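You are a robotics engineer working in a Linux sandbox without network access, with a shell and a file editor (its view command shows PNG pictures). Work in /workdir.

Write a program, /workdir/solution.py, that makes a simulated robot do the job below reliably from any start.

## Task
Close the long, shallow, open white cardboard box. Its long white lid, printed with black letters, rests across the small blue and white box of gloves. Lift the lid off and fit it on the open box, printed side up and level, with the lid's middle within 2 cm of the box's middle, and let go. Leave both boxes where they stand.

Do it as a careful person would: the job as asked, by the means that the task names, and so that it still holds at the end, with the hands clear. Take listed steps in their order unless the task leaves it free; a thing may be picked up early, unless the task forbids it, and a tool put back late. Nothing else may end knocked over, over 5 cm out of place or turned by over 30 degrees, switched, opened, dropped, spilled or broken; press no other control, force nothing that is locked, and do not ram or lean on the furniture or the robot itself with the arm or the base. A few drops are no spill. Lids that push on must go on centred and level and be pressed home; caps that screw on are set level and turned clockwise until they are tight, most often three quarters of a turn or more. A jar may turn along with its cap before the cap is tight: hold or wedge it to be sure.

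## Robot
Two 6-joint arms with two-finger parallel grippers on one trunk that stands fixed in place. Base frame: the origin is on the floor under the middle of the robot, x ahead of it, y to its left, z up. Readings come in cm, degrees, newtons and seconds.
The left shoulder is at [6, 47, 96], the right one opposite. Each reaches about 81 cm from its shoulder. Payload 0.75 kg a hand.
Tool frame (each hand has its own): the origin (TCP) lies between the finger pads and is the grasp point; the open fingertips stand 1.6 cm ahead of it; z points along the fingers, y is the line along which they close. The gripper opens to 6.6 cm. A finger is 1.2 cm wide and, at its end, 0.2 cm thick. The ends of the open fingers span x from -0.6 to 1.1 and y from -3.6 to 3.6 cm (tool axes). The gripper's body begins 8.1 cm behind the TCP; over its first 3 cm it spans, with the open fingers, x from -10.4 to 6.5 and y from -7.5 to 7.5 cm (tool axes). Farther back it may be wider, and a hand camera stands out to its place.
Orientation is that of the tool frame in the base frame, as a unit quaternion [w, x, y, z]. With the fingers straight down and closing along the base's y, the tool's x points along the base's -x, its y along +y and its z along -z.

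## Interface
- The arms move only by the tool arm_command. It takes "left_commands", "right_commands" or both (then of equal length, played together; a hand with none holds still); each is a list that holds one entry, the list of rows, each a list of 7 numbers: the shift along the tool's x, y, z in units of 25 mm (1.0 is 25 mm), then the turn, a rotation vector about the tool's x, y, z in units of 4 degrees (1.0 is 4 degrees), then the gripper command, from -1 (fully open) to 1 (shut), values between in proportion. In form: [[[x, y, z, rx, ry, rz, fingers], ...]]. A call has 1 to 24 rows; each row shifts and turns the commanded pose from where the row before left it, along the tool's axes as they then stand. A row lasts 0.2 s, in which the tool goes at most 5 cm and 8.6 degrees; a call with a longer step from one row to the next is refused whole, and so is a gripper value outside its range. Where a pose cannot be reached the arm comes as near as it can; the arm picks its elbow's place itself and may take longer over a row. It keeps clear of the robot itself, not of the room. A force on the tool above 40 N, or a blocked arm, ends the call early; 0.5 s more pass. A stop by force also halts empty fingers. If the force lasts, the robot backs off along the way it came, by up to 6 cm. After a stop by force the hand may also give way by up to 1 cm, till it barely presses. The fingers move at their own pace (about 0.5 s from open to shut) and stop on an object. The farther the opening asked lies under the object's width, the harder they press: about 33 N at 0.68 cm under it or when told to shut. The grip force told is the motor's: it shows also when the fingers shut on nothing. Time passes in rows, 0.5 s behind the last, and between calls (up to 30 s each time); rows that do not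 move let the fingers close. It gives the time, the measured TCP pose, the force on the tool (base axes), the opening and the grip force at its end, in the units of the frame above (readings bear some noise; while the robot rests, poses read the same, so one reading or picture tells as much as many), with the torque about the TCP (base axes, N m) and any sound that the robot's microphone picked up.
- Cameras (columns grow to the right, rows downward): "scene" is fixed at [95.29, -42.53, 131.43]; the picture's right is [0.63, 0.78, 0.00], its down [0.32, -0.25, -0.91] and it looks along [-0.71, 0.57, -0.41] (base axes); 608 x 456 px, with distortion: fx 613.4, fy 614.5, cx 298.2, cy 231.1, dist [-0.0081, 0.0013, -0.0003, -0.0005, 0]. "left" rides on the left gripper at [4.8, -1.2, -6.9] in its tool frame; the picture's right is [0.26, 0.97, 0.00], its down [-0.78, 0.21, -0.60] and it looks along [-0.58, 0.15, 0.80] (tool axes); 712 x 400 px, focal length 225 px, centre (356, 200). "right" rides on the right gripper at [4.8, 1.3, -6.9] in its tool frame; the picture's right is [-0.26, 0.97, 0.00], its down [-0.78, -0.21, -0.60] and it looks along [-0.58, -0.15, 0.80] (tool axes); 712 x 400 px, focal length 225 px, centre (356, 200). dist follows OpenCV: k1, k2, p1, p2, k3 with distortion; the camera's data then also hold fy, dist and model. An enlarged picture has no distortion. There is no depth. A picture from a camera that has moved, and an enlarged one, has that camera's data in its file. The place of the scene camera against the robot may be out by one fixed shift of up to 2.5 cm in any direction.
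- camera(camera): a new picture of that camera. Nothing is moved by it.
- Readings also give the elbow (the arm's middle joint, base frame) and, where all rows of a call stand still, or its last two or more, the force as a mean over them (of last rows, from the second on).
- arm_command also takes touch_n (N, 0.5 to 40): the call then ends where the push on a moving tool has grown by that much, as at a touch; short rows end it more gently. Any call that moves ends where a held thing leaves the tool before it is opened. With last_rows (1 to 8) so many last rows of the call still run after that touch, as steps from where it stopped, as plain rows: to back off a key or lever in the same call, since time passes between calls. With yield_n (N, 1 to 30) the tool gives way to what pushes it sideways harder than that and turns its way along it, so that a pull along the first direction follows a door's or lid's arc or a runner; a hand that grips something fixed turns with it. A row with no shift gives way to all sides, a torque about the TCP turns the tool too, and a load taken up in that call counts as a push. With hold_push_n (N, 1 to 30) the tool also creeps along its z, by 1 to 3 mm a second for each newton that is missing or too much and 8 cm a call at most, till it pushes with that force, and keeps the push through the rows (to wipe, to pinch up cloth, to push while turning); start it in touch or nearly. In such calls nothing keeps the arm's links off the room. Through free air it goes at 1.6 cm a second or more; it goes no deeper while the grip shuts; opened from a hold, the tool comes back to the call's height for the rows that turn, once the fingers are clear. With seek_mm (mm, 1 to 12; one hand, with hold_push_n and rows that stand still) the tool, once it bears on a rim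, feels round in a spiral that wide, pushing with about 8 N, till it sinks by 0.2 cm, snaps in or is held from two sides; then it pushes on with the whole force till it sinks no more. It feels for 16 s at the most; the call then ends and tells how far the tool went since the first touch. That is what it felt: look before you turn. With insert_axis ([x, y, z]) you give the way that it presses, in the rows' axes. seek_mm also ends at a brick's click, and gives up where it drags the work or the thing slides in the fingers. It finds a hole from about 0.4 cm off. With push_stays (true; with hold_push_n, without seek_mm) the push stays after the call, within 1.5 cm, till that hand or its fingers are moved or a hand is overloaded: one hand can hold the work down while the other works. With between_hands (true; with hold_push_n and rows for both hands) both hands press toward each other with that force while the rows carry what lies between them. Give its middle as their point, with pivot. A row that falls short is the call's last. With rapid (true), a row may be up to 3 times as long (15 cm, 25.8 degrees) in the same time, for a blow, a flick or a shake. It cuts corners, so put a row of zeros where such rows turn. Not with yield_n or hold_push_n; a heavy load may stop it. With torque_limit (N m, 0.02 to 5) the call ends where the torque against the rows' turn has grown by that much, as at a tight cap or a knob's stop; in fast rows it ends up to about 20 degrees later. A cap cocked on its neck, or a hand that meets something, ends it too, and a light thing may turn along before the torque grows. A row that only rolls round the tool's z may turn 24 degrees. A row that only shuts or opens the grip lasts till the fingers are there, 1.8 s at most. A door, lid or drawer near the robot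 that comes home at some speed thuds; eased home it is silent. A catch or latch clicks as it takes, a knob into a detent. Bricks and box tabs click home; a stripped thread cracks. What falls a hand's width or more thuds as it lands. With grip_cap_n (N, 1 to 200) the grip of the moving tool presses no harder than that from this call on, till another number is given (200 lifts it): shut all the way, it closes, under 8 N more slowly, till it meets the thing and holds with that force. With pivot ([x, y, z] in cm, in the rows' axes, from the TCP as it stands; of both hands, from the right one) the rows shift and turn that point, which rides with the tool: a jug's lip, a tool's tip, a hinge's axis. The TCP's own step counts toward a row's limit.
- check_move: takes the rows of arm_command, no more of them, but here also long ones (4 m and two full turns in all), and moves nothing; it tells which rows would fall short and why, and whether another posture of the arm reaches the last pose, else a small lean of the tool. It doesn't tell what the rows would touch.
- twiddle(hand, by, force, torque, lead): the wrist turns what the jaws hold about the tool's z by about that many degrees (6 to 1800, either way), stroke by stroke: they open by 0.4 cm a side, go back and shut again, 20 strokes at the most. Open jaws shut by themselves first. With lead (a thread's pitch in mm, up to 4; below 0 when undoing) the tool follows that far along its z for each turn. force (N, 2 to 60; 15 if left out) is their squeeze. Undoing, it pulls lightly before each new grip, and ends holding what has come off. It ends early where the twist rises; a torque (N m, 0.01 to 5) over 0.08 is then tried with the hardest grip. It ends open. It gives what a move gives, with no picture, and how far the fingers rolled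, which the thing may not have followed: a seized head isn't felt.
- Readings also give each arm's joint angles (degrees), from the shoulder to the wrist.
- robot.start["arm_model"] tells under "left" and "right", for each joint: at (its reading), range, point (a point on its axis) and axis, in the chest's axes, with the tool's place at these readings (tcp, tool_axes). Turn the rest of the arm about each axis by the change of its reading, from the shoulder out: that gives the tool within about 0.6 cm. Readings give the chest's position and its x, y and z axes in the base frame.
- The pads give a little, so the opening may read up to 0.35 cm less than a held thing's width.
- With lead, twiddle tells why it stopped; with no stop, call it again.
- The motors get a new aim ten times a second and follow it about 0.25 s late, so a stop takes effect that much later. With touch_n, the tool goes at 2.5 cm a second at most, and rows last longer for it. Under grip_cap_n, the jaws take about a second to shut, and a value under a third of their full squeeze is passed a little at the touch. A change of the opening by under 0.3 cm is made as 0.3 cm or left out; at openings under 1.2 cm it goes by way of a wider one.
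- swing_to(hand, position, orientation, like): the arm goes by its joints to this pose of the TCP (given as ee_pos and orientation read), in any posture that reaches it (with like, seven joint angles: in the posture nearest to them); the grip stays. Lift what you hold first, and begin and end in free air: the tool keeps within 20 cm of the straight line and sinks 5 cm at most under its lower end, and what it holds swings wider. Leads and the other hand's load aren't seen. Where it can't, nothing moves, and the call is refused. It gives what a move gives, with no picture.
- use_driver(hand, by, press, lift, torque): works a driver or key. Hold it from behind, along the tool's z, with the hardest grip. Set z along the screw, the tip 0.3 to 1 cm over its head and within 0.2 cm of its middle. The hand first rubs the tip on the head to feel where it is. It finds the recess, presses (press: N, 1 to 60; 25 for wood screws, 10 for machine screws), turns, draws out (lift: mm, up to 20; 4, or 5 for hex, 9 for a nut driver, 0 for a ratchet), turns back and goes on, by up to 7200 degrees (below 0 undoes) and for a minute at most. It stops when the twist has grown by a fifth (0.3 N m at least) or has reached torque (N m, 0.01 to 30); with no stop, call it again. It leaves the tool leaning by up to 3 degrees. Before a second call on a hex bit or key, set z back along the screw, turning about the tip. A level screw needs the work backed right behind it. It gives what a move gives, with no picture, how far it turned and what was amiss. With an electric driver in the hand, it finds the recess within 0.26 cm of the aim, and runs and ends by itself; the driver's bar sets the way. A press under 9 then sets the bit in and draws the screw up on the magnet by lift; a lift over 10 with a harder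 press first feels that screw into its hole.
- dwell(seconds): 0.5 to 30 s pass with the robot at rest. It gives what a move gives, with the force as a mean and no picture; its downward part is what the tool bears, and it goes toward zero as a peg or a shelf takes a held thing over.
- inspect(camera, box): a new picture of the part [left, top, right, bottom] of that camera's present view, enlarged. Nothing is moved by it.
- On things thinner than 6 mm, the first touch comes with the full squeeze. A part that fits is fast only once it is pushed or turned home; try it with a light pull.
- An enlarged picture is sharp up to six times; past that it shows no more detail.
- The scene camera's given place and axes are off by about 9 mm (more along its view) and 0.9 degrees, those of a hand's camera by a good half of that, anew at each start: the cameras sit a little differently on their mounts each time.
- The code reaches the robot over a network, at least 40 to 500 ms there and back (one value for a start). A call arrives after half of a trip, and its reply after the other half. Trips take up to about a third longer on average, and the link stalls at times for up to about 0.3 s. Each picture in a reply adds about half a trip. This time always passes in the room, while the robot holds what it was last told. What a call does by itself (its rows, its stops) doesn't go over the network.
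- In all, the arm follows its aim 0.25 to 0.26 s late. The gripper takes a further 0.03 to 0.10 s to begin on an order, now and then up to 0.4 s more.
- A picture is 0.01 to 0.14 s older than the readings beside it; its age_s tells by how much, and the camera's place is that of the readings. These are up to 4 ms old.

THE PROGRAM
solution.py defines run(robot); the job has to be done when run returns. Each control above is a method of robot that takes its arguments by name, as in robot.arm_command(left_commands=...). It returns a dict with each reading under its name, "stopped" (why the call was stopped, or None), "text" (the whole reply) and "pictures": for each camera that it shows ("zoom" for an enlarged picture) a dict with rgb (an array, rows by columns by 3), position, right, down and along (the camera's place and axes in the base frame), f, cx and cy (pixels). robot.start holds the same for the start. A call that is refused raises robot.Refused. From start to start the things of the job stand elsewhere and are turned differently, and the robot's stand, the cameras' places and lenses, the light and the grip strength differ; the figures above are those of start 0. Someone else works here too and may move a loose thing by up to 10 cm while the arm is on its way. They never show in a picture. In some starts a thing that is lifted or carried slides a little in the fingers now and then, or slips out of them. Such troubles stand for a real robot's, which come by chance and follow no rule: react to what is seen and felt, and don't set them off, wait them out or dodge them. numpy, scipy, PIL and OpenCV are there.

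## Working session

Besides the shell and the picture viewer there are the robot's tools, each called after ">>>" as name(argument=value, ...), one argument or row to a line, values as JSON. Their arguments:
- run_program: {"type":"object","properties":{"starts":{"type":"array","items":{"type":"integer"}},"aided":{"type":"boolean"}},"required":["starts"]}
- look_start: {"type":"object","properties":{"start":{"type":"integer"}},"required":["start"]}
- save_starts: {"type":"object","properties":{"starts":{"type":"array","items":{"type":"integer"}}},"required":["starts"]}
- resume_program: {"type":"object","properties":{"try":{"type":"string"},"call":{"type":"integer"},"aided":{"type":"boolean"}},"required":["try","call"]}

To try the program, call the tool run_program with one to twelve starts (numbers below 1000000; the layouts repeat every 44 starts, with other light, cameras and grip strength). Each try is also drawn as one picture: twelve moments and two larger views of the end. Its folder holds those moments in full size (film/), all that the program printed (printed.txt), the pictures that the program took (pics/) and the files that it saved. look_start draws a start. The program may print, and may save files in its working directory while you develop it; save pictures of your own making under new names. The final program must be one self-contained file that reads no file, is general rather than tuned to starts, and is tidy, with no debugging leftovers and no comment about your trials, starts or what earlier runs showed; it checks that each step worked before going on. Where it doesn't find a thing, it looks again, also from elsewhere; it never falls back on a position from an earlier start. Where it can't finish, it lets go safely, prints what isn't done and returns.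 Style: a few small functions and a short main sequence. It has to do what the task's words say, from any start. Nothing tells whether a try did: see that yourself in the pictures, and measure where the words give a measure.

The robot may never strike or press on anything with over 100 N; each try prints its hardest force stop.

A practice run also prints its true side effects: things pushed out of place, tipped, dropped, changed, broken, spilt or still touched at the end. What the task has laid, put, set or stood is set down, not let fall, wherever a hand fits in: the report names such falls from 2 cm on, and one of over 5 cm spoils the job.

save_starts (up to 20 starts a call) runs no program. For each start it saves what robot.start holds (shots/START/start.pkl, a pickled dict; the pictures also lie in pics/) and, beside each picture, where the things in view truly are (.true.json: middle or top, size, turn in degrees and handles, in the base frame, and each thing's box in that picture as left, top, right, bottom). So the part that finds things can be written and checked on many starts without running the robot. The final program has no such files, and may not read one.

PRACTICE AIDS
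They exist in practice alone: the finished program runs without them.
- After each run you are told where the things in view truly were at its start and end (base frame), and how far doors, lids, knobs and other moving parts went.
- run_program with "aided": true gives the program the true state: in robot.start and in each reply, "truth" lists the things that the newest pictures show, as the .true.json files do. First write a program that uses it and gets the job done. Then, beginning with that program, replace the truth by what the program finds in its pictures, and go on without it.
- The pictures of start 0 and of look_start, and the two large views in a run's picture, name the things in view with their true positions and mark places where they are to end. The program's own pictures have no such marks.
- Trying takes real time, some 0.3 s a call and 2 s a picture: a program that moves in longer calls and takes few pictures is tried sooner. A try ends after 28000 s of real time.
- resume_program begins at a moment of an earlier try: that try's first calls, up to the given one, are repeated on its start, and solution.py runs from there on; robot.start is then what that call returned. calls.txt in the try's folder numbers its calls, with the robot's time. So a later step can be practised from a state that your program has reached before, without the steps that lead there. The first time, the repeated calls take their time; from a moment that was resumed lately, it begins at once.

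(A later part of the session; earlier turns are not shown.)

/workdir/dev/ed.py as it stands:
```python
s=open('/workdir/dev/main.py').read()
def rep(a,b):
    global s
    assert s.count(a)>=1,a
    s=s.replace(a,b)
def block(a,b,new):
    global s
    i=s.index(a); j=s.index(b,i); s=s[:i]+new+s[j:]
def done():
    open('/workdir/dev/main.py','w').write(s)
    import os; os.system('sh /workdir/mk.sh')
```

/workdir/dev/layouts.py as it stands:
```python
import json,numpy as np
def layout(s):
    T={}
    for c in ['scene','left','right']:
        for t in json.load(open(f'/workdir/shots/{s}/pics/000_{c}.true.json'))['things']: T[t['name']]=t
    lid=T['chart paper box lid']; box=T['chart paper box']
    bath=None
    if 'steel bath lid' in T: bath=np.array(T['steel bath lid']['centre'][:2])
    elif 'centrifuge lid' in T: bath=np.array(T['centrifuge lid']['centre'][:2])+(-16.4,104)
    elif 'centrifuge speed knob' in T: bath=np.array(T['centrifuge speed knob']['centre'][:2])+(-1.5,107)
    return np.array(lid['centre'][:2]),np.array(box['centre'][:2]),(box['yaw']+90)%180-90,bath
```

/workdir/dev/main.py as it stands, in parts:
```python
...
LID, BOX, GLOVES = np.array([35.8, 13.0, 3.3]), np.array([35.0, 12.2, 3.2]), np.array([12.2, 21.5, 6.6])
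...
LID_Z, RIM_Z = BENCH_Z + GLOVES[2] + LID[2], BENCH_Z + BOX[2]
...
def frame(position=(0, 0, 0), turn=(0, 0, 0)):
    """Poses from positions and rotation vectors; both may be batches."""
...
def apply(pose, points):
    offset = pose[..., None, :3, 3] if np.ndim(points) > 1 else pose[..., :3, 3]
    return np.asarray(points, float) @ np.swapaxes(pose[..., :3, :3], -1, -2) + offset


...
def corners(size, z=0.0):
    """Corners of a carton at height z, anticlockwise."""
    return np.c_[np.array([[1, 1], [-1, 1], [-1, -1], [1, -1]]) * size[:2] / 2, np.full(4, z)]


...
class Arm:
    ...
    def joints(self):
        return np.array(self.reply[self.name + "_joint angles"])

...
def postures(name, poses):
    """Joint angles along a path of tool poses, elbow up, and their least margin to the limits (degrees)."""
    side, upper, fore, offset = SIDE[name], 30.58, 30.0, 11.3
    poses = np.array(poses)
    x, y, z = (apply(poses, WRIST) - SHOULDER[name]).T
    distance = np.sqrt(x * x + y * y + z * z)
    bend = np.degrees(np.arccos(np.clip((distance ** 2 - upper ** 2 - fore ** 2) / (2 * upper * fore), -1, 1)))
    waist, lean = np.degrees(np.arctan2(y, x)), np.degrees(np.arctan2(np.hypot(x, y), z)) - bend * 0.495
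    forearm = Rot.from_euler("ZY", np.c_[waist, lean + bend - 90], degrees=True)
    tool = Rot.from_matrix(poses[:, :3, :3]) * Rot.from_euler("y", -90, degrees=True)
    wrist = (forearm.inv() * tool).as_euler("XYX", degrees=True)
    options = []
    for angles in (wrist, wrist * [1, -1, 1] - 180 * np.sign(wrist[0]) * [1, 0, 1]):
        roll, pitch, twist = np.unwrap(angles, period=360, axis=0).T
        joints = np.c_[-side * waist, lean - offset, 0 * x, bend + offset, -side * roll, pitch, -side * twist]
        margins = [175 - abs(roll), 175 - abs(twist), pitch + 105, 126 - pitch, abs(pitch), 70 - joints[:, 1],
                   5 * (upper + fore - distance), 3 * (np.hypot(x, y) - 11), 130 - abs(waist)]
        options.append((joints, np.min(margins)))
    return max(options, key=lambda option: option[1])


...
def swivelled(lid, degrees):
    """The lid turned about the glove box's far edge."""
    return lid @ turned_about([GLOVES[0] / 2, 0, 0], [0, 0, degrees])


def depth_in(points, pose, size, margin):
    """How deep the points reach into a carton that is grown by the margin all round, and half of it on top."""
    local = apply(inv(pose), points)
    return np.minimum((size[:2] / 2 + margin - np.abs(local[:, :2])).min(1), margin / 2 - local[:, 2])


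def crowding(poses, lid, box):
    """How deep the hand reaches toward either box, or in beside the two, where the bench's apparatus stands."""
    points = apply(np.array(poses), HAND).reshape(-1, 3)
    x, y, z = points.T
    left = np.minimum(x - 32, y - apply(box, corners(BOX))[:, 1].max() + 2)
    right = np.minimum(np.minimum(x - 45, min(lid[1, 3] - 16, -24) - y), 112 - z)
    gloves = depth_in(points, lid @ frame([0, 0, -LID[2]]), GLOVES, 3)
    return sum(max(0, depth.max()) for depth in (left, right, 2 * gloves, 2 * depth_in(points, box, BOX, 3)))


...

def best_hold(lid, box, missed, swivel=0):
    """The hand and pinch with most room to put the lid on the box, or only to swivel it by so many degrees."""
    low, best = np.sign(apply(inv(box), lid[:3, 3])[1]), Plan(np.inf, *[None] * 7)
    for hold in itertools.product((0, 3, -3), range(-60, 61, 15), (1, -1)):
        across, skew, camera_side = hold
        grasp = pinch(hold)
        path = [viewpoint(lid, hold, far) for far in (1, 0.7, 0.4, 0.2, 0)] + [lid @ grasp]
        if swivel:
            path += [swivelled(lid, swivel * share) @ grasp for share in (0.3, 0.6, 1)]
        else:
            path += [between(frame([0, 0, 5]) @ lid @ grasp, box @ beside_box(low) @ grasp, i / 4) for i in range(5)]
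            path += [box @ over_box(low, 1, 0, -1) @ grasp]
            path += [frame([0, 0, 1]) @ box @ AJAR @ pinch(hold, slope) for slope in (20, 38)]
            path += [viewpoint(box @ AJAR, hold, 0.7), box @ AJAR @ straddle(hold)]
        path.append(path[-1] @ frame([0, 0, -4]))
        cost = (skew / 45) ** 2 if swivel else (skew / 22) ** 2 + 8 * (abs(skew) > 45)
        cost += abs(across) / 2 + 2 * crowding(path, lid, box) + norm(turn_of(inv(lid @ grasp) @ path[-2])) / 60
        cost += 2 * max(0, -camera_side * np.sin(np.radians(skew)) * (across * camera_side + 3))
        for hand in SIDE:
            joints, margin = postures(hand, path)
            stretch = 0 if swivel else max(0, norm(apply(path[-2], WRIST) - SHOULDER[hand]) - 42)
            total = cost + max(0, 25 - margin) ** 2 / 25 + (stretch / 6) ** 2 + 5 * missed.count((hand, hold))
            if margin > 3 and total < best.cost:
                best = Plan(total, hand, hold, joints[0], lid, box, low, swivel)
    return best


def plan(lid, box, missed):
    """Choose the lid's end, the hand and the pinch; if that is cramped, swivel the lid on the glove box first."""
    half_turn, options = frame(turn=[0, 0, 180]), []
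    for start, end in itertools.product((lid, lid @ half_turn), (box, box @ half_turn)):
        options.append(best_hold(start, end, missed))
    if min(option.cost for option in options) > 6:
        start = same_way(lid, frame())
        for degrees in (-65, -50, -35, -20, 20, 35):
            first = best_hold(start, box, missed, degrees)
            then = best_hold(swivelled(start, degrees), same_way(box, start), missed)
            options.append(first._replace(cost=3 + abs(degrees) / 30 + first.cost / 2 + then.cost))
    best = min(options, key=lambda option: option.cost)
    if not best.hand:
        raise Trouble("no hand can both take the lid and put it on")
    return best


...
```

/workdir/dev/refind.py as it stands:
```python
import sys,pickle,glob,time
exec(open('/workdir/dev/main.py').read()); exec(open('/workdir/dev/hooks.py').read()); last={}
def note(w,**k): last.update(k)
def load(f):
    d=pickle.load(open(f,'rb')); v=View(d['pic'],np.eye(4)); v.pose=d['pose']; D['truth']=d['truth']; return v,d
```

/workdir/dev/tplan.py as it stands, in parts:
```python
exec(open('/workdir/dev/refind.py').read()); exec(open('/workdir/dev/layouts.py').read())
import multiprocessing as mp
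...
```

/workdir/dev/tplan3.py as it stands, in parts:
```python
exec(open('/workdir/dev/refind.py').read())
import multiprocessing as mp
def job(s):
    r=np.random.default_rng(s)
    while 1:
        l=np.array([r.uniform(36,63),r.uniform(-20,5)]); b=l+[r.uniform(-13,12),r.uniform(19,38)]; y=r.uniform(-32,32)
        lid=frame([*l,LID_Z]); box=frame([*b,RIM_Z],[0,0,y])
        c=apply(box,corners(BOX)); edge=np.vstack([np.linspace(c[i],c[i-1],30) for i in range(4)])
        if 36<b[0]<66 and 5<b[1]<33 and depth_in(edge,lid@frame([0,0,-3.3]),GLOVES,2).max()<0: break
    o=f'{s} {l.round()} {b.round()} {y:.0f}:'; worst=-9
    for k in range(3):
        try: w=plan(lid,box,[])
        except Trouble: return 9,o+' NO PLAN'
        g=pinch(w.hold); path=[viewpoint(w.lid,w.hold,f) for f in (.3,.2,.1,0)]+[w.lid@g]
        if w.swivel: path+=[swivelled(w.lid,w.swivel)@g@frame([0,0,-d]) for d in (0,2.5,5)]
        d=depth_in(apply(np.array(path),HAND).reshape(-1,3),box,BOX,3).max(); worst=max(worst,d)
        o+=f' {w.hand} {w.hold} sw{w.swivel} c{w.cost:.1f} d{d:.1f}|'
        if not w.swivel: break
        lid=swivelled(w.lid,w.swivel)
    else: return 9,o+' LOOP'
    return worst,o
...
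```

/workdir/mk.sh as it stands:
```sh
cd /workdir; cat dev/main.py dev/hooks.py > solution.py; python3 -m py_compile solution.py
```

```bash
cd /workdir && cat >> dev/layouts.py <<'E'
MORE={32:((42.6,-18),(44.6,5.6),14,(51.5,51)),33:((54,-26.4),(49,12.9),-9,(56.5,51)),34:((49,-4.9),(48.8,24),17,(51.5,56)),35:((40.9,-13),(35.4,19.3),-43,(46.5,56)),
36:((60.9,-8),(63.8,15.7),4,(51.5,61)),37:((54,-22.9),(47.1,15.8),19,(56.5,56)),38:((49,-9),(41.4,20.9),-8,(51.5,56)),39:((54,-10.9),(48.1,15.4),0,(56.5,51)),
40:((55.8,-3),(50.2,26.3),-4,(51.5,66)),41:((54,2.4),(61.1,25.9),1,(56.5,56)),42:((49,-21),(49,9),15,(51.5,51)),43:((44,-4.7),(41.9,18.1),10,(46.5,56))}
_layout=layout
def layout(s):
    if s in MORE:
        l,b,y,bath=MORE[s]; return np.array(l),np.array(b),y,np.array(bath)
    return _layout(s)
E
cat > dev/topt.py <<'E'
exec(open('/workdir/dev/refind.py').read()); exec(open('/workdir/dev/layouts.py').read())
import inspect
src=open('/workdir/dev/main.py').read(); src=src[src.index('def best_hold'):src.index('def plan(')]
src=src.replace("            if margin > 3 and total < best.cost:","            ALL.append((total,hand,hold,margin,crowding(path,lid,box),stretch))\n            if margin > 3 and total < best.cost:")
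exec(src)
s=int(sys.argv[1]); l,b,y,bath=layout(s); box=frame([*b,RIM_Z],[0,0,y])
for sw in map(int,sys.argv[2:]):
    lid=swivelled(frame([*l,LID_Z]),sw); ALL=[]; best_hold(lid,box,[])
    print('swivel',sw)
    for a in sorted(a for a in ALL if a[3]>3)[:8]: print('  %.1f %s %s margin %.1f crowd %.1f stretch %.1f'%a)
E
python3 dev/topt.py 35 0 -20 -35 -50; python3 - <<'E'
exec(open('/workdir/dev/layouts.py').read())
for s in range(44):
    l,b,y,bath=layout(s); print(s,l,b,round(y),bath,end=' | ')
E
```

```text
swivel 0
swivel -20
swivel -35
  25.4 left (0, -45, -1) margin 5.9 crowd 3.0 stretch 0.0
  28.5 left (0, 60, 1) margin 8.4 crowd 0.7 stretch 0.0
  31.1 left (-3, 60, 1) margin 7.9 crowd 0.9 stretch 0.0
  33.2 left (3, 60, 1) margin 8.9 crowd 2.6 stretch 0.0
  33.7 left (3, -45, -1) margin 10.0 crowd 9.1 stretch 0.0
  34.2 left (0, -60, -1) margin 20.4 crowd 8.6 stretch 0.0
  38.2 left (-3, -60, -1) margin 14.2 crowd 8.0 stretch 0.0
  41.7 left (3, -60, -1) margin 21.3 crowd 11.7 stretch 0.0
swivel -50
  28.5 left (0, 60, 1) margin 8.4 crowd 0.7 stretch 0.0
  31.1 left (-3, 60, 1) margin 7.9 crowd 0.9 stretch 0.0
  31.3 left (3, -45, -1) margin 13.4 crowd 9.8 stretch 0.0
  33.2 left (3, 60, 1) margin 8.9 crowd 2.6 stretch 0.0
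  37.9 left (0, -45, -1) margin 5.9 crowd 9.2 stretch 0.0
  41.5 left (0, -60, -1) margin 20.4 crowd 12.2 stretch 0.0
  42.7 left (3, -60, -1) margin 21.3 crowd 12.2 stretch 0.0
  45.8 left (-3, -60, -1) margin 14.2 crowd 11.7 stretch 0.0
0 [54.  -5.1] [44.8 19.5] 10 [56.5 56. ] | 1 [ 49. -12.] [45.3 19.5] 13 [51.5 51. ] | 2 [54. -9.] [65.2 16.2] -5 [56.6 71. ] | 3 [ 44.3 -13. ] [52.2 20. ] 28 [51.5 56. ] | 4 [44.  -7.9] [39.  19.4] -22 [46.5 51. ] | 5 [ 41. -18.] [40.1 21.8] -1 [46.5 51. ] | 6 [ 49.  -13.7] [44.  12.2] 21 [51.5 46. ] | 7 [59.2 -3. ] [51.9 26.8] 6 [51.5 66. ] | 8 [49.  -9.8] [44.2 17.5] 8 [51.5 56. ] | 9 [ 50.6 -13. ] [54.6 21.8] -31 [56.5 56. ] | 10 [ 49.  -16.3] [50.3 14.6] -26 [51.6 56. ] | 11 [ 62.3 -13. ] [49.6 11.2] 1 None | 12 [51.4 -8. ] [38.6 23.7] -6 [46.5 61. ] | 13 [49.  -7.2] [50.  17.5] -21 [51.5 56. ] | 14 [39.1 -8. ] [41.3 24.8] -10 [51.5 61. ] | 15 [ 42.1 -18. ] [53.6  6. ] -18 None | 16 [49.  -4.5] [46.9 22.5] -12 [51.5 56. ] | 17 [54.8 -8. ] [64.1 12.4] 6 None | 18 [ 49.  -20.8] [46.  15.5] 80 [51.5 56. ] | 19 [ 63.2 -18. ] [57.3 10.2] -22 None | 20 [49.  -1.2] [56.5 22.1] -8 [51.5 56. ] | 21 [ 49.  -10.3] [60.9 16.4] 11 [51.5 51. ] | 22 [ 56.9 -13. ] [47.2 14. ] -26 [51.5 56. ] | 23 [49.  -8.4] [53.6 18.7] -5 [51.5 56. ] | 24 [54.  -4.8] [49.9 24.4] 13 [56.5 56. ] | 25 [44.   0.4] [35.8 31.3] -16 [46.5 61. ] | 26 [39.2 -8. ] [43.3 19.5] -15 [51.5 61. ] | 27 [54.  -1.8] [49.8 17.6] -2 None | 28 [ 64.9 -18. ] [62.7 13.4] -28 [56.5 51. ] | 29 [54.  -9.7] [58.6 16.2] 2 [56.5 51. ] | 30 [ 34.3 -13. ] [39.5 24.3] 5 [46.5 56. ] | 31 [44.   6.5] [54.4 31.3] 2 [46.5 61. ] | 32 [ 42.6 -18. ] [44.6  5.6] 14 [51.5 51. ] | 33 [ 54.  -26.4] [49.  12.9] -9 [56.5 51. ] | 34 [49.  -4.9] [48.8 24. ] 17 [51.5 56. ] | 35 [ 40.9 -13. ] [35.4 19.3] -43 [46.5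 56. ] | 36 [60.9 -8. ] [63.8 15.7] 4 [51.5 61. ] | 37 [ 54.  -22.9] [47.1 15.8] 19 [56.5 56. ] | 38 [49 -9] [41.4 20.9] -8 [51.5 56. ] | 39 [ 54.  -10.9] [48.1 15.4] 0 [56.5 51. ] | 40 [55.8 -3. ] [50.2 26.3] -4 [51.5 66. ] | 41 [54.   2.4] [61.1 25.9] 1 [56.5 56. ] | 42 [ 49 -21] [49  9] 15 [51.5 51. ] | 43 [44.  -4.7] [41.9 18.1] 10 [46.5 56. ] | 
```

```bash
cd /workdir && grep -h "^plan" runs/059_start35/log.txt runs/059_start123/log.txt | cut -c1-40; cat > dev/tplan2.py <<'E'
exec(open('/workdir/dev/refind.py').read()); exec(open('/workdir/dev/layouts.py').read())
import multiprocessing as mp
def job(a):
    s,k=a; r=np.random.default_rng(100*s+k); e=(k>0)
    l,b,y,bath=layout(s); d=r.normal(size=2)*e; lid=frame([*(l+d+0.5*e*r.normal(size=2)),LID_Z+0.6*e*r.normal()],[0,0,1.5*e*r.normal()]); box=frame([*(b+d),RIM_Z+0.6*e*r.normal()],[0,0,y+1.5*e*r.normal()]); o=''
    for k in range(3):
        try: w=plan(lid,box,[])
        except Trouble: return o+'NONE',0
        o+=f'{w.hand[0]}{w.hold}'.replace(' ','')+(f'sw{w.swivel} ' if w.swivel else '')
        if not w.swivel: break
        lid=swivelled(w.lid,w.swivel)
    return o,round(w.cost,1)
jobs=[(s,k) for s in range(44) for k in range(4)]
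pickle.dump(dict(zip(jobs,mp.Pool(2).map(job,jobs,1))),open(sys.argv[1],'wb'))
E
time python3 dev/tplan2.py /tmp/p0.pkl; python3 -c "
import pickle;d=pickle.load(open('/tmp/p0.pkl','rb'))
for s in range(44):
    if max(d[s,k][1] for k in range(4))>8: print(s,[d[s,k] for k in range(4)])" | sed 's/np.float64//g'
```

```text
plan left ((0, -45, -1), -35) [ 40.59 -1
plan left ((0, 60, 1), 0) [41.62 -8.43 9
plan right ((0, 45, 1), -35) [ 40.13 -11
plan left ((0, 60, 1), 0) [41.16 -8.27 9
9 [('l(0,-45,-1)sw-35 l(-3,45,1)', (7.6)), ('l(0,-45,-1)sw-35 l(0,45,1)', (5.8)), ('l(0,-30,-1)sw-35 l(-3,45,1)', (9.8)), ('l(0,-30,-1)sw-35 l(0,45,1)', (7.1))]
18 [('r(0,-45,-1)', (13.7)), ('r(0,-45,-1)', (16.4)), ('r(0,-45,-1)', (15.7)), ('r(3,-45,-1)', (14.7))]
25 [('l(0,-30,-1)sw-20 l(0,45,1)', (17.3)), ('l(0,-30,-1)sw-20 l(-3,45,1)', (26.1)), ('r(0,30,1)sw-20 l(0,45,1)', (13.1)), ('l(0,-30,-1)sw-20 l(0,45,1)', (17.6))]
28 [('r(0,30,1)sw-35 l(-3,15,1)', (8.8)), ('r(0,30,1)sw-35 l(-3,30,1)', (5.7)), ('r(-3,30,1)sw-50 l(-3,30,1)', (4.1)), ('r(0,30,1)sw-35 l(-3,15,1)', (9.1))]
35 [('l(0,-45,-1)sw-35 l(0,-45,-1)', (25.4)), ('r(0,45,1)sw-35 l(0,45,1)', (23.4)), ('l(0,-30,-1)sw-35 l(3,-45,-1)', (29.2)), ('l(-3,-45,-1)sw-35 l(0,60,1)', (26.9))]
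real	2m34.770s
user	5m6.803s
sys	0m0.085s
```

```bash
cd /workdir && python3 - <<'E'
exec(open('/workdir/dev/ed.py').read())
rep('''        margins = [175 - abs(roll), 175 - abs(twist), pitch + 105, 126 - pitch, abs(pitch), 70 - joints[:, 1],
                   5 * (upper + fore - distance), 3 * (np.hypot(x, y) - 11), 130 - abs(waist)]''','''        margins = [175 - abs(roll), 175 - abs(twist), pitch + 105, 126 - pitch, 1.5 * (abs(pitch) - 8),
                   70 - joints[:, 1], 5 * (upper + fore - distance), 3 * (np.hypot(x, y) - 11), 130 - abs(waist)]''')
rep('''for depth in (left, right, 2 * gloves, 2 * depth_in(points, box, BOX, 3)))''','''for depth in (left, right, gloves, depth_in(points, box, BOX, 3)))''')
rep('''    return sum(max(0, depth.max()) for depth in (left, right, gloves''','''    return sum(max(0, depth.max()) for depth in (left, right, gloves''')
rep('2 * crowding(path, lid, box)','4 * crowding(path, lid, box)')
done()
E
python3 dev/tplan2.py /tmp/p1.pkl; cat > dev/pdiff.py <<'E'
import pickle,sys;d=pickle.load(open(sys.argv[1],'rb'));e=pickle.load(open(sys.argv[2],'rb'))
for k in d:
    if d[k][0]!=e[k][0] or k[0]==35: print(k,d[k][0],d[k][1],'->',e[k][0],e[k][1])
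E
python3 dev/pdiff.py /tmp/p0.pkl /tmp/p1.pkl
```

```text
(3, 2) r(0,15,-1) 6.8 -> l(0,-45,-1) 7.0
(9, 3) l(0,-30,-1)sw-35 l(0,45,1) 7.1 -> l(0,-30,-1)sw-35 l(-3,45,1) 7.5
(15, 1) r(3,15,-1)sw-35 l(0,15,1) 2.3 -> r(3,15,-1)sw-35 l(0,15,-1) 2.7
(18, 0) r(0,-45,-1) 13.7 -> r(3,-45,-1) 21.1
(18, 1) r(0,-45,-1) 16.4 -> r(0,-30,-1)sw20 r(3,-60,-1) 20.9
(18, 2) r(0,-45,-1) 15.7 -> r(3,-15,-1) 24.0
(19, 0) r(0,30,1)sw-35 l(-3,15,1) 6.5 -> r(0,30,1)sw-35 l(-3,30,1) 8.0
(19, 1) r(0,30,1)sw-35 l(-3,15,1) 6.6 -> r(0,30,1)sw-35 l(-3,30,1) 8.1
(19, 2) r(0,30,1)sw-35 l(0,30,1) 5.6 -> r(0,30,1)sw-35 l(-3,30,1) 5.9
(19, 3) r(0,30,1)sw-35 l(-3,15,1) 6.7 -> r(0,30,1)sw-35 l(-3,30,1) 8.9
(23, 3) l(0,-15,-1) 5.3 -> l(0,-30,-1)sw-20 l(0,0,1) 0.7
(27, 2) l(0,-15,-1) 3.3 -> l(0,0,-1) 3.3
(28, 0) r(0,30,1)sw-35 l(-3,15,1) 8.8 -> r(0,30,1)sw-35 l(-3,30,1) 10.2
(28, 3) r(0,30,1)sw-35 l(-3,15,1) 9.1 -> r(-3,30,1)sw-50 l(-3,30,1) 4.4
(31, 3) l(0,15,1) 3.4 -> l(-3,15,1) 3.9
(35, 0) l(0,-45,-1)sw-35 l(0,-45,-1) 25.4 -> l(0,-45,-1)sw-35 l(0,60,1) 28.5
(35, 1) r(0,45,1)sw-35 l(0,45,1) 23.4 -> r(0,45,1)sw-35 l(0,45,1) 23.4
(35, 2) l(0,-30,-1)sw-35 l(3,-45,-1) 29.2 -> l(0,-30,-1)sw-35 l(0,-45,-1) 32.7
(35, 3) l(-3,-45,-1)sw-35 l(0,60,1) 26.9 -> l(-3,-45,-1)sw-35 l(0,60,1) 26.9
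(41, 0) l(0,0,1) 3.6 -> l(0,0,1)sw-20 l(0,15,1) 1.2
(41, 1) l(0,15,1) 2.8 -> l(-3,15,1) 3.0
(41, 2) l(0,0,1) 3.7 -> l(0,0,1)sw-20 l(0,15,1) 1.2
(41, 3) l(0,0,1) 4.3 -> l(0,0,1)sw-20 l(0,15,1) 1.8
```

```bash
cd /workdir && python3 - <<'E'
exec(open('/workdir/dev/ed.py').read())
rep('''for depth in (left, right, gloves, depth_in(points, box, BOX, 3)))''','''for depth in (left, right, 2 * gloves, 2 * depth_in(points, box, BOX, 3)))''')
rep('4 * crowding(path, lid, box)','2 * crowding(path, lid, box)')
rep('left = np.minimum(x - 32, y -','left = np.minimum(2 * (x - 30), y -')
done()
E
python3 dev/tplan2.py /tmp/p1.pkl; python3 dev/pdiff.py /tmp/p0.pkl /tmp/p1.pkl;  python3 dev/topt.py 35 -35 -50
```

```text
(3, 2) r(0,15,-1) 6.8 -> l(0,-45,-1) 7.0
(10, 0) r(0,15,-1)sw-35 l(0,15,1) 1.1 -> r(0,15,-1)sw-35 l(0,30,1) 2.5
(10, 1) l(0,-45,-1)sw-35 l(0,15,1) 1.2 -> l(0,-45,-1)sw-35 l(0,30,1) 3.7
(10, 2) r(0,15,-1)sw-35 l(0,15,1) 1.1 -> r(0,15,-1)sw-35 l(0,30,1) 2.5
(15, 0) r(3,15,-1)sw-35 l(0,15,1) 1.5 -> r(3,15,-1)sw-35 l(-3,30,1) 4.8
(15, 1) r(3,15,-1)sw-35 l(0,15,1) 2.3 -> r(3,15,-1)sw-35 l(-3,30,1) 4.6
(15, 2) r(0,15,-1)sw-35 l(0,15,-1) 2.7 -> r(0,15,-1)sw-35 l(-3,30,1) 4.5
(15, 3) l(0,-60,-1)sw-20 l(0,15,-1) 3.6 -> r(3,30,-1)sw-35 l(-3,30,1) 4.6
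(18, 0) r(0,-45,-1) 13.7 -> r(3,-45,-1) 21.1
(18, 1) r(0,-45,-1) 16.4 -> r(0,-30,-1)sw20 r(3,-60,-1) 20.9
(18, 2) r(0,-45,-1) 15.7 -> r(3,-15,-1) 24.0
(23, 0) r(0,30,1)sw-20 l(0,0,1) 0.7 -> r(0,30,1)sw-20 l(0,15,1) 1.4
(23, 1) l(0,-30,-1)sw-20 l(0,0,1) 0.7 -> l(0,-30,-1)sw-20 l(0,0,-1) 0.7
(23, 2) r(0,0,-1)sw-20 l(0,0,-1) 0.7 -> r(0,0,-1)sw-20 l(-3,15,1) 2.7
(23, 3) l(0,-15,-1) 5.3 -> l(0,-30,-1)sw-20 l(0,0,-1) 0.7
(27, 2) l(0,-15,-1) 3.3 -> l(0,0,-1) 3.3
(27, 3) l(0,-15,-1) 1.1 -> l(0,0,-1) 2.5
(28, 3) r(0,30,1)sw-35 l(-3,15,1) 9.1 -> r(0,15,1)sw-35 l(0,30,1) 10.6
(35, 0) l(0,-45,-1)sw-35 l(0,-45,-1) 25.4 -> l(0,-45,-1)sw-35 l(0,60,1) 28.5
(35, 1) r(0,45,1)sw-35 l(0,45,1) 23.4 -> r(0,45,1)sw-35 l(0,45,1) 23.4
(35, 2) l(0,-30,-1)sw-35 l(3,-45,-1) 29.2 -> l(0,-30,-1)sw-35 l(0,60,1) 34.0
(35, 3) l(-3,-45,-1)sw-35 l(0,60,1) 26.9 -> l(-3,-45,-1)sw-35 l(0,60,1) 26.9
(39, 3) l(0,-15,-1) 5.8 -> r(0,30,1)sw-20 l(0,0,1) 0.7
swivel -35
  28.5 left (0, 60, 1) margin 8.4 crowd 0.7 stretch 0.0
  31.1 left (-3, 60, 1) margin 7.9 crowd 0.9 stretch 0.0
  33.2 left (3, 60, 1) margin 8.9 crowd 2.6 stretch 0.0
  48.0 left (0, -60, -1) margin 20.4 crowd 15.5 stretch 0.0
  52.0 left (-3, -60, -1) margin 14.2 crowd 14.9 stretch 0.0
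  55.5 left (3, -60, -1) margin 21.3 crowd 18.6 stretch 0.0
swivel -50
  28.5 left (0, 60, 1) margin 8.4 crowd 0.7 stretch 0.0
  31.1 left (-3, 60, 1) margin 7.9 crowd 0.9 stretch 0.0
  33.2 left (3, 60, 1) margin 8.9 crowd 2.6 stretch 0.0
  44.0 left (3, -45, -1) margin 13.4 crowd 16.1 stretch 0.0
  51.7 left (0, -45, -1) margin 5.9 crowd 16.1 stretch 0.0
  55.3 left (0, -60, -1) margin 20.4 crowd 19.1 stretch 0.0
  56.5 left (3, -60, -1) margin 21.3 crowd 19.1 stretch 0.0
  59.6 left (-3, -60, -1) margin 14.2 crowd 18.6 stretch 0.0
```

```bash
cd /workdir && python3 - <<'E'
import glob,pickle,numpy as np,re,os
for f in sorted(glob.glob('runs/04[4-9]*/rec.pkl')+glob.glob('runs/05*/rec.pkl')):
    s=int(f.split('start')[1].split('/')[0]); r=pickle.load(open(f,'rb')); log=open(f.replace('rec.pkl','log.txt')).read()
    p=min((abs(c['q'][5]),c['t'],c['name']) for c in r)
    if p[0]<20 or s%44==18: print(f[5:-8],s%44,p,re.findall(r'plan (\w+ \(\(.*?\), .*?\))',log),re.findall('trouble text=(.{30})',log)[:2])
E
python3 dev/topt.py 18 0
```

```text
044_start30 30 (12.4, 55.9, 'left') ['left ((0, -60, -1), -20)', 'left ((0, 0, 1), 0)'] []
044_start46 2 (15.4, 53.1, 'left') ['left ((0, -30, -1), -20)', 'left ((0, 15, 1), 0)'] []
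045_start62 18 (3.7, 160.4, 'right') ['right ((0, -45, -1), 0)'] []
045_start73 29 (17.8, 48.8, 'left') ['left ((0, -30, -1), -20)', 'left ((0, 0, 1), 0)'] []
046_start100 12 (15.7, 51.0, 'left') ['left ((0, -30, -1), -20)', 'left ((0, 15, 1), 0)'] []
046_start90 2 (12.4, 62.1, 'left') ['left ((0, -30, -1), -20)', 'left ((-3, 15, 1), 0)'] []
047_start107 19 (3.6, 46.4, 'right') ['right ((-3, 45, 1), -50)', 'right ((0, 45, 1), -50)', 'left ((-3, 30, 1), 0)'] []
047_start118 30 (11.6, 56.4, 'left') ['left ((0, -60, -1), -20)', 'left ((0, 0, 1), 0)'] []
048_start107 19 (7.1, 39.3, 'right') ['right ((0, 45, 1), -50)', 'left ((-3, 30, 1), 0)'] []
048_start150 18 (4.5, 127.2, 'right') ['right ((0, -45, -1), 0)'] []
049_start188 12 (19.4, 62.6, 'left') ['left ((0, -30, -1), -20)', 'left ((0, 15, 1), 0)'] []
049_start194 18 (3.1, 134.6, 'right') ['right ((0, -45, -1), 0)'] []
050_start206 30 (14.3, 70.4, 'left') ['left ((0, -60, -1), -20)', 'left ((0, 0, 1), 0)'] []
051_start178 2 (15.1, 73.4, 'left') ['left ((0, -30, -1), -20)', 'left ((0, 15, 1), 0)', 'left ((-3, 15, 1), 0)'] []
052_start178 2 (11.7, 63.9, 'left') ['left ((0, -30, -1), -20)', 'left ((0, 15, 1), 0)', 'left ((-3, 15, 1), 0)'] []
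053_start238 18 (70.7, 59.7, 'right') ['right ((0, -15, -1), 20)', 'right ((-3, -30, 1), 20)', 'right ((3, -15, -1), 20)', 'right ((0, -15, 1), 20)', 'right ((-3, -15, -1), 20)', 'right ((3, -15, 1), 20)'] []
054_start238 18 (3.8, 185.9, 'right') ['right ((0, -45, -1), 0)'] []
059_start79 35 (6.0, 71.8, 'left') ['right ((0, 45, 1), -35)', 'left ((3, -45, -1), 0)', 'left ((0, -60, -1), 0)'] ['the left hand did not get wher', 'stopped in row 10 (left hand):']
swivel 0
  21.1 right (3, -45, -1) margin 6.5 crowd 0.0 stretch 2.8
  22.2 right (0, -45, -1) margin 5.0 crowd 0.2 stretch 2.8
  25.1 right (3, -15, -1) margin 5.2 crowd 2.8 stretch 3.9
  34.8 right (0, -15, -1) margin 5.2 crowd 8.4 stretch 3.9
  35.0 right (3, 0, -1) margin 5.6 crowd 7.9 stretch 6.6
  35.6 right (0, 0, -1) margin 5.6 crowd 8.9 stretch 6.6
  37.7 right (-3, -45, -1) margin 3.7 crowd 6.1 stretch 2.8
  38.6 right (-3, -15, -1) margin 5.2 crowd 9.5 stretch 3.9
```

```bash
cd /workdir && python3 - <<'E'
exec(open('/workdir/dev/ed.py').read())
rep('''        margins = [175 - abs(roll), 175 - abs(twist), pitch + 105, 126 - pitch, 1.5 * (abs(pitch) - 8),
                   70 - joints[:, 1], 5 * (upper + fore - distance), 3 * (np.hypot(x, y) - 11), 130 - abs(waist)]''','''        margins = [175 - abs(roll), 175 - abs(twist), pitch + 105, 126 - pitch, abs(pitch), 70 - joints[:, 1],
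                   5 * (upper + fore - distance), 3 * (np.hypot(x, y) - 11), 130 - abs(waist)]''')
rep('''    left = np.minimum(2 * (x - 30), y - apply(box, corners(BOX))[:, 1].max() + 2)
''','''    aside = y - apply(box, corners(BOX))[:, 1].max()
    left = np.maximum(np.minimum(x - 32, aside + 2), 3 * np.minimum(x - 29, aside - 3))
''')
done()
E
python3 dev/tplan2.py /tmp/p1.pkl; python3 dev/pdiff.py /tmp/p0.pkl /tmp/p1.pkl;  python3 dev/topt.py 35 -35 -50
```

```text
(15, 2) r(0,15,-1)sw-35 l(0,15,-1) 2.7 -> r(0,15,-1)sw-35 l(0,15,1) 2.8
(15, 3) l(0,-60,-1)sw-20 l(0,15,-1) 3.6 -> r(3,30,-1)sw-35 l(0,30,1) 3.1
(23, 2) r(0,0,-1)sw-20 l(0,0,-1) 0.7 -> r(0,0,-1)sw-20 l(0,0,1) 0.8
(23, 3) l(0,-15,-1) 5.3 -> l(0,-30,-1)sw-20 l(0,0,1) 0.7
(27, 2) l(0,-15,-1) 3.3 -> l(0,0,-1) 3.3
(28, 3) r(0,30,1)sw-35 l(-3,15,1) 9.1 -> r(-3,30,1)sw-50 l(-3,30,1) 4.3
(35, 0) l(0,-45,-1)sw-35 l(0,-45,-1) 25.4 -> l(0,-45,-1)sw-35 l(0,60,1) 28.5
(35, 1) r(0,45,1)sw-35 l(0,45,1) 23.4 -> r(0,45,1)sw-35 l(0,45,1) 23.4
(35, 2) l(0,-30,-1)sw-35 l(3,-45,-1) 29.2 -> l(0,-30,-1)sw-35 l(0,60,1) 34.0
(35, 3) l(-3,-45,-1)sw-35 l(0,60,1) 26.9 -> l(-3,-45,-1)sw-35 l(0,60,1) 26.9
swivel -35
  28.5 left (0, 60, 1) margin 8.4 crowd 0.7 stretch 0.0
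  31.1 left (-3, 60, 1) margin 7.9 crowd 0.9 stretch 0.0
  33.2 left (3, 60, 1) margin 8.9 crowd 2.6 stretch 0.0
  55.0 left (0, -45, -1) margin 5.9 crowd 17.8 stretch 0.0
  62.2 left (3, -45, -1) margin 10.0 crowd 23.4 stretch 0.0
  66.8 left (0, -60, -1) margin 20.4 crowd 24.9 stretch 0.0
  70.8 left (-3, -60, -1) margin 14.2 crowd 24.3 stretch 0.0
  74.3 left (3, -60, -1) margin 21.3 crowd 28.0 stretch 0.0
swivel -50
  28.5 left (0, 60, 1) margin 8.4 crowd 0.7 stretch 0.0
  31.1 left (-3, 60, 1) margin 7.9 crowd 0.9 stretch 0.0
  33.2 left (3, 60, 1) margin 8.9 crowd 2.6 stretch 0.0
  59.8 left (3, -45, -1) margin 13.4 crowd 24.0 stretch 0.0
  67.5 left (0, -45, -1) margin 5.9 crowd 24.0 stretch 0.0
  74.1 left (0, -60, -1) margin 20.4 crowd 28.5 stretch 0.0
  75.3 left (3, -60, -1) margin 21.3 crowd 28.5 stretch 0.0
  78.4 left (-3, -60, -1) margin 14.2 crowd 28.0 stretch 0.0
```

>>> run_program(
  starts=[79,167,211,255,81,83,84,85,86,120,121,124],
  aided=true,
)

```text
start 79: the program ran to its end; ended at 295 s after 245 calls; force stops 0; side effects: shelf cover was pushed out of place; gloves was pushed out of place; picture: runs/060_start79/film.png
truly, at the start (base frame, cm): chart paper box lid middle [40.9, -13.0, 98.2], turned 0.0 degrees; chart paper box middle [35.4, 19.3, 91.6], turned 137.0 degrees; centrifuge speed knob middle [48.0, -51.0, 93.2], turned to 0.0 degrees (shut 0.0, open 270.0); box of nitrile gloves middle [40.9, -13.0, 93.3], turned -90.0 degrees; centrifuge lid middle [62.9, -48.0, 107.6], turned to -0.0 degrees (shut 0.0, open 100.0); centrifuge middle [63.2, -48.0, 98.0], turned -90.0 degrees
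truly, at the end (base frame, cm): chart paper box lid middle [33.7, 9.7, 95.0], turned -52.0 degrees; chart paper box middle [38.3, 2.8, 91.6], turned 152.0 degrees; box of nitrile gloves middle [41.9, -19.1, 93.3], turned -107.0 degrees; steel bath lid middle [46.5, 56.0, 120.7], turned -90.0 degrees
truly, parts that move: centrifuge speed knob turns from 0 (shut) to 270 (open) degrees: 0 at the start, 0 to 0 on the way, 0 at the end; centrifuge lid turns from 0 (shut) to 100 (open) degrees: -0 at the start, -0 to -0 on the way, -0 at the end
Trouble: the box is not where it was
Trouble: the box is nowhere to be seen
Trouble: the box is nowhere to be seen
Trouble: the box is nowhere to be seen
Trouble: the box is nowhere to be seen
Trouble: the box is nowhere to be seen
Not done: the lid is not seated on the box.

start 167: the program ran to its end; ended at 257 s after 140 calls; force stops 1, the hardest at 40 N; side effects: none; picture: runs/060_start167/film.png
truly, at the start (base frame, cm): chart paper box lid middle [40.9, -13.0, 98.2], turned 0.0 degrees; chart paper box middle [35.4, 19.3, 91.6], turned 137.0 degrees; centrifuge power button middle [48.7, -56.4, 92.6], slid to -0.0 (shut 0.0, open 0.2); centrifuge speed knob middle [48.1, -51.0, 93.2], turned to 0.0 degrees (shut 0.0, open 270.0); box of nitrile gloves middle [40.9, -13.0, 93.3], turned -90.0 degrees; centrifuge lid middle [62.9, -48.0, 107.6], turned to -0.0 degrees (shut 0.0, open 100.0); centrifuge middle [63.2, -48.0, 98.0], turned -90.0 degrees
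truly, at the end (base frame, cm): chart paper box lid middle [38.2, 18.4, 91.9], turned -41.0 degrees; chart paper box middle [38.2, 18.5, 91.6], turned 139.0 degrees; box of nitrile gloves middle [40.9, -13.0, 93.3], turned -90.0 degrees
truly, parts that move: centrifuge power button slides from 0 (shut) to 2 (open) mm: -0 at the start, -0 to -0 on the way, -0 at the end; centrifuge speed knob turns from 0 (shut) to 270 (open) degrees: 0 at the start, 0 to 0 on the way, 0 at the end; centrifuge lid turns from 0 (shut) to 100 (open) degrees: -0 at the start, -0 to -0 on the way, -0 at the end
Trouble: stopped in row 5 (left hand): the force on the tool passed its limit at 40 N (the readings are from after the stop); the commanded pose is now the measured one

start 211: the program ran to its end; ended at 258 s after 157 calls; force stops 0; side effects: none; picture: runs/060_start211/film.png
truly, at the start (base frame, cm): chart paper box lid middle [40.9, -13.0, 98.2], turned 0.0 degrees; chart paper box middle [35.4, 19.3, 91.6], turned 137.0 degrees; centrifuge power button middle [48.7, -56.4, 92.6], slid to -0.0 (shut 0.0, open 0.2); centrifuge speed knob middle [48.0, -51.0, 93.2], turned to 0.0 degrees (shut 0.0, open 270.0); box of nitrile gloves middle [40.9, -13.0, 93.3], turned -90.0 degrees; centrifuge lid middle [62.9, -48.0, 107.6], turned to -0.0 degrees (shut 0.0, open 100.0); centrifuge middle [63.2, -48.0, 98.0], turned -90.0 degrees
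truly, at the end (base frame, cm): chart paper box lid middle [35.0, 18.5, 91.9], turned -42.0 degrees; chart paper box middle [35.0, 18.6, 91.6], turned 138.0 degrees; box of nitrile gloves middle [40.9, -13.0, 93.3], turned -90.0 degrees
truly, parts that move: centrifuge power button slides from 0 (shut) to 2 (open) mm: -0 at the start, -0 to -0 on the way, -0 at the end; centrifuge speed knob turns from 0 (shut) to 270 (open) degrees: 0 at the start, 0 to 0 on the way, 0 at the end; centrifuge lid turns from 0 (shut) to 100 (open) degrees: -0 at the start, -0 to -0 on the way, -0 at the end

start 255: the program ran to its end; ended at 229 s after 138 calls; force stops 0; side effects: none; picture: runs/060_start255/film.png
truly, at the start (base frame, cm): chart paper box lid middle [40.9, -13.0, 98.2], turned 0.0 degrees; chart paper box middle [35.4, 19.3, 91.6], turned 137.0 degrees; centrifuge power button middle [48.7, -56.4, 92.6], slid to -0.0 (shut 0.0, open 0.2); centrifuge speed knob middle [48.0, -51.0, 93.2], turned to 0.0 degrees (shut 0.0, open 270.0); box of nitrile gloves middle [40.9, -13.0, 93.3], turned -90.0 degrees; centrifuge lid middle [62.9, -48.0, 107.6], turned to -0.0 degrees (shut 0.0, open 100.0); centrifuge middle [63.2, -48.0, 98.0], turned -90.0 degrees
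truly, at the end (base frame, cm): chart paper box lid middle [36.6, 18.4, 91.9], turned -40.0 degrees; chart paper box middle [36.5, 18.5, 91.6], turned 140.0 degrees; box of nitrile gloves middle [40.9, -13.0, 93.3], turned -90.0 degrees
truly, parts that move: centrifuge power button slides from 0 (shut) to 2 (open) mm: -0 at the start, -0 to -0 on the way, -0 at the end; centrifuge speed knob turns from 0 (shut) to 270 (open) degrees: 0 at the start, 0 to 0 on the way, 0 at the end; centrifuge lid turns from 0 (shut) to 100 (open) degrees: -0 at the start, -0 to -0 on the way, -0 at the end

start 81: the program ran to its end; ended at 137 s after 88 calls; force stops 0; side effects: none; picture: runs/060_start81/film.png
truly, at the start (base frame, cm): chart paper box lid middle [54.0, -22.9, 98.2], turned 0.0 degrees; chart paper box middle [47.1, 15.8, 91.6], turned -162.0 degrees; centrifuge power button middle [58.7, -56.4, 92.6], slid to -0.0 (shut 0.0, open 0.2); centrifuge speed knob middle [58.0, -51.0, 93.2], turned to 0.0 degrees (shut 0.0, open 270.0); box of nitrile gloves middle [54.0, -22.9, 93.3], turned -90.0 degrees
truly, at the end (base frame, cm): chart paper box lid middle [47.0, 15.9, 91.9], turned 21.0 degrees; chart paper box middle [46.9, 15.9, 91.6], turned -159.0 degrees; warming bath return hose middle [67.3, 43.0, 128.3]; steel bath lid middle [56.5, 56.0, 120.7], turned -90.0 degrees
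truly, parts that move: centrifuge power button slides from 0 (shut) to 2 (open) mm: -0 at the start, -0 to -0 on the way, -0 at the end; centrifuge speed knob turns from 0 (shut) to 270 (open) degrees: 0 at the start, 0 to 0 on the way, 0 at the end; centrifuge lid turns from 0 (shut) to 100 (open) degrees: -0 at the start, -0 to -0 on the way, -0 at the end
Trouble: stopped in row 18 (right hand): the held thing left the tool; the commanded pose is now the measured one

start 83: the program ran to its end; ended at 166 s after 116 calls; force stops 0; side effects: none; picture: runs/060_start83/film.png
truly, at the start (base frame, cm): chart paper box lid middle [54.0, -10.9, 98.2], turned 0.0 degrees; chart paper box middle [48.1, 15.4, 91.6], turned 0.0 degrees; centrifuge power button middle [58.7, -61.4, 92.6], slid to -0.0 (shut 0.0, open 0.2); centrifuge speed knob middle [58.0, -56.0, 93.2], turned to 0.0 degrees (shut 0.0, open 270.0); box of nitrile gloves middle [54.0, -10.9, 93.3], turned -90.0 degrees; centrifuge lid middle [72.9, -53.0, 107.6], turned to -0.0 degrees (shut 0.0, open 100.0); centrifuge middle [73.2, -53.0, 98.0], turned -90.0 degrees
truly, at the end (base frame, cm): chart paper box lid middle [48.3, 15.7, 91.9], turned 1.0 degrees; chart paper box middle [48.2, 15.8, 91.6], turned 1.0 degrees; box of nitrile gloves middle [54.0, -10.9, 93.3], turned -90.0 degrees
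truly, parts that move: centrifuge power button slides from 0 (shut) to 2 (open) mm: -0 at the start, -0 to -0 on the way, -0 at the end; centrifuge speed knob turns from 0 (shut) to 270 (open) degrees: 0 at the start, 0 to 0 on the way, 0 at the end; centrifuge lid turns from 0 (shut) to 100 (open) degrees: -0 at the start, -0 to -0 on the way, -0 at the end

start 84: the program ran to its end; ended at 184 s after 156 calls; force stops 0; side effects: none; picture: runs/060_start84/film.png
truly, at the start (base frame, cm): chart paper box lid middle [55.8, -3.0, 98.2], turned 0.0 degrees; chart paper box middle [50.2, 26.3, 91.6], turned -4.0 degrees; box of nitrile gloves middle [55.8, -3.0, 93.3], turned -90.0 degrees; centrifuge speed knob middle [53.0, -41.0, 93.2], turned to 0.0 degrees (shut 0.0, open 270.0)
truly, at the end (base frame, cm): chart paper box lid middle [49.8, 25.8, 91.9], turned -6.0 degrees; chart paper box middle [49.7, 25.8, 91.6], turned -6.0 degrees; box of nitrile gloves middle [55.8, -3.0, 93.3], turned -90.0 degrees
truly, parts that move: centrifuge speed knob turns from 0 (shut) to 270 (open) degrees: 0 at the start, 0 to 0 on the way, 0 at the end; centrifuge lid turns from 0 (shut) to 100 (open) degrees: -0 at the start, -0 to -0 on the way, -0 at the end

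start 85: the program ran to its end; ended at 137 s after 105 calls; force stops 0; side effects: none; picture: runs/060_start85/film.png
truly, at the start (base frame, cm): chart paper box lid middle [54.0, 2.4, 98.2], turned 0.0 degrees; chart paper box middle [61.1, 25.9, 91.6], turned -179.0 degrees; box of nitrile gloves middle [54.0, 2.4, 93.3], turned -90.0 degrees
truly, at the end (base frame, cm): chart paper box lid middle [61.2, 26.6, 91.9], turned 3.0 degrees; chart paper box middle [61.1, 26.6, 91.6], turned -177.0 degrees; box of nitrile gloves middle [54.0, 2.4, 93.3], turned -90.0 degrees; warming bath return hose middle [67.3, 43.0, 128.3]; steel bath lid middle [56.5, 56.0, 120.7], turned -90.0 degrees
truly, parts that move: centrifuge lid turns from 0 (shut) to 100 (open) degrees: -0 at the start, -0 to -0 on the way, -0 at the end; centrifuge speed knob turns from 0 (shut) to 270 (open) degrees: 0 at the start, 0 to 0 on the way, 0 at the end; centrifuge power button slides from 0 (shut) to 2 (open) mm: -0 at the start, -0 to -0 on the way, -0 at the end

start 86: the program ran to its end; ended at 161 s after 93 calls; force stops 0; side effects: none; picture: runs/060_start86/film.png
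truly, at the start (base frame, cm): chart paper box lid middle [49.0, -21.0, 98.2], turned 0.0 degrees; chart paper box middle [49.0, 9.0, 91.6], turned -165.0 degrees; centrifuge power button middle [53.7, -61.4, 92.6], slid to -0.0 (shut 0.0, open 0.2); centrifuge speed knob middle [53.1, -56.0, 93.2], turned to 0.0 degrees (shut 0.0, open 270.0); box of nitrile gloves middle [49.0, -21.0, 93.3], turned -90.0 degrees
truly, at the end (base frame, cm): chart paper box lid middle [49.6, 9.2, 91.9], turned 17.0 degrees; chart paper box middle [49.4, 9.3, 91.6], turned -163.0 degrees; warming bath return hose middle [62.3, 38.0, 128.3]; steel bath lid middle [51.5, 51.0, 120.7], turned -90.0 degrees; box of nitrile gloves middle [49.0, -21.0, 93.3], turned -90.0 degrees
truly, parts that move: centrifuge power button slides from 0 (shut) to 2 (open) mm: -0 at the start, -0 to -0 on the way, -0 at the end; centrifuge speed knob turns from 0 (shut) to 270 (open) degrees: 0 at the start, 0 to 0 on the way, 0 at the end; centrifuge lid turns from 0 (shut) to 100 (open) degrees: -0 at the start, -0 to -0 on the way, -0 at the end
Trouble: stopped in row 10 (right hand): the held thing left the tool; the commanded pose is now the measured one

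start 120: the program ran to its end; ended at 165 s after 95 calls; force stops 0; side effects: none; picture: runs/060_start120/film.png
truly, at the start (base frame, cm): chart paper box lid middle [42.6, -18.0, 98.2], turned 0.0 degrees; chart paper box middle [44.6, 5.6, 91.6], turned 14.0 degrees; box of nitrile gloves middle [42.6, -18.0, 93.3], turned -90.0 degrees; centrifuge lid middle [67.9, -53.0, 107.6], turned to -0.0 degrees (shut 0.0, open 100.0)
truly, at the end (base frame, cm): chart paper box lid middle [44.6, 5.8, 91.9], turned 16.0 degrees; chart paper box middle [44.6, 5.7, 91.6], turned 16.0 degrees; box of nitrile gloves middle [42.6, -18.0, 93.3], turned -90.0 degrees; warming bath return hose middle [62.3, 38.0, 128.3]
truly, parts that move: centrifuge lid turns from 0 (shut) to 100 (open) degrees: -0 at the start, -0 to -0 on the way, -0 at the end

start 121: the program ran to its end; ended at 188 s after 122 calls; force stops 0; side effects: none; picture: runs/060_start121/film.png
truly, at the start (base frame, cm): chart paper box lid middle [54.0, -26.4, 98.2], turned 0.0 degrees; chart paper box middle [49.0, 12.9, 91.6], turned -9.0 degrees; centrifuge power button middle [58.7, -61.4, 92.6], slid to -0.0 (shut 0.0, open 0.2); centrifuge speed knob middle [58.0, -56.0, 93.2], turned to 0.0 degrees (shut 0.0, open 270.0); box of nitrile gloves middle [54.0, -26.4, 93.3], turned -90.0 degrees
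truly, at the end (base frame, cm): chart paper box lid middle [49.0, 13.2, 91.9], turned -6.0 degrees; chart paper box middle [48.9, 13.2, 91.6], turned -6.0 degrees; box of nitrile gloves middle [54.0, -26.4, 93.3], turned -90.0 degrees
truly, parts that move: centrifuge power button slides from 0 (shut) to 2 (open) mm: -0 at the start, -0 to -0 on the way, -0 at the end; centrifuge speed knob turns from 0 (shut) to 270 (open) degrees: 0 at the start, 0 to 0 on the way, 0 at the end; centrifuge lid turns from 0 (shut) to 100 (open) degrees: -0 at the start, -0 to -0 on the way, -0 at the end

start 124: the program ran to its end; ended at 178 s after 118 calls; force stops 0; side effects: none; picture: runs/060_start124/film.png
truly, at the start (base frame, cm): chart paper box lid middle [60.9, -8.0, 98.2], turned 0.0 degrees; chart paper box middle [63.8, 15.7, 91.6], turned 4.0 degrees; box of nitrile gloves middle [60.9, -8.0, 93.3], turned -90.0 degrees
truly, at the end (base frame, cm): chart paper box lid middle [63.9, 16.3, 91.9], turned 6.0 degrees; chart paper box middle [63.8, 16.2, 91.6], turned 6.0 degrees; box of nitrile gloves middle [60.9, -8.0, 93.3], turned -90.0 degrees
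truly, parts that move: centrifuge speed knob turns from 0 (shut) to 270 (open) degrees: 0 at the start, 0 to 0 on the way, 0 at the end; centrifuge lid turns from 0 (shut) to 100 (open) degrees: -0 at the start, -0 to -0 on the way, -0 at the end; centrifuge power button slides from 0 (shut) to 2 (open) mm: -0 at the start, -0 to -0 on the way, -0 at the end
```

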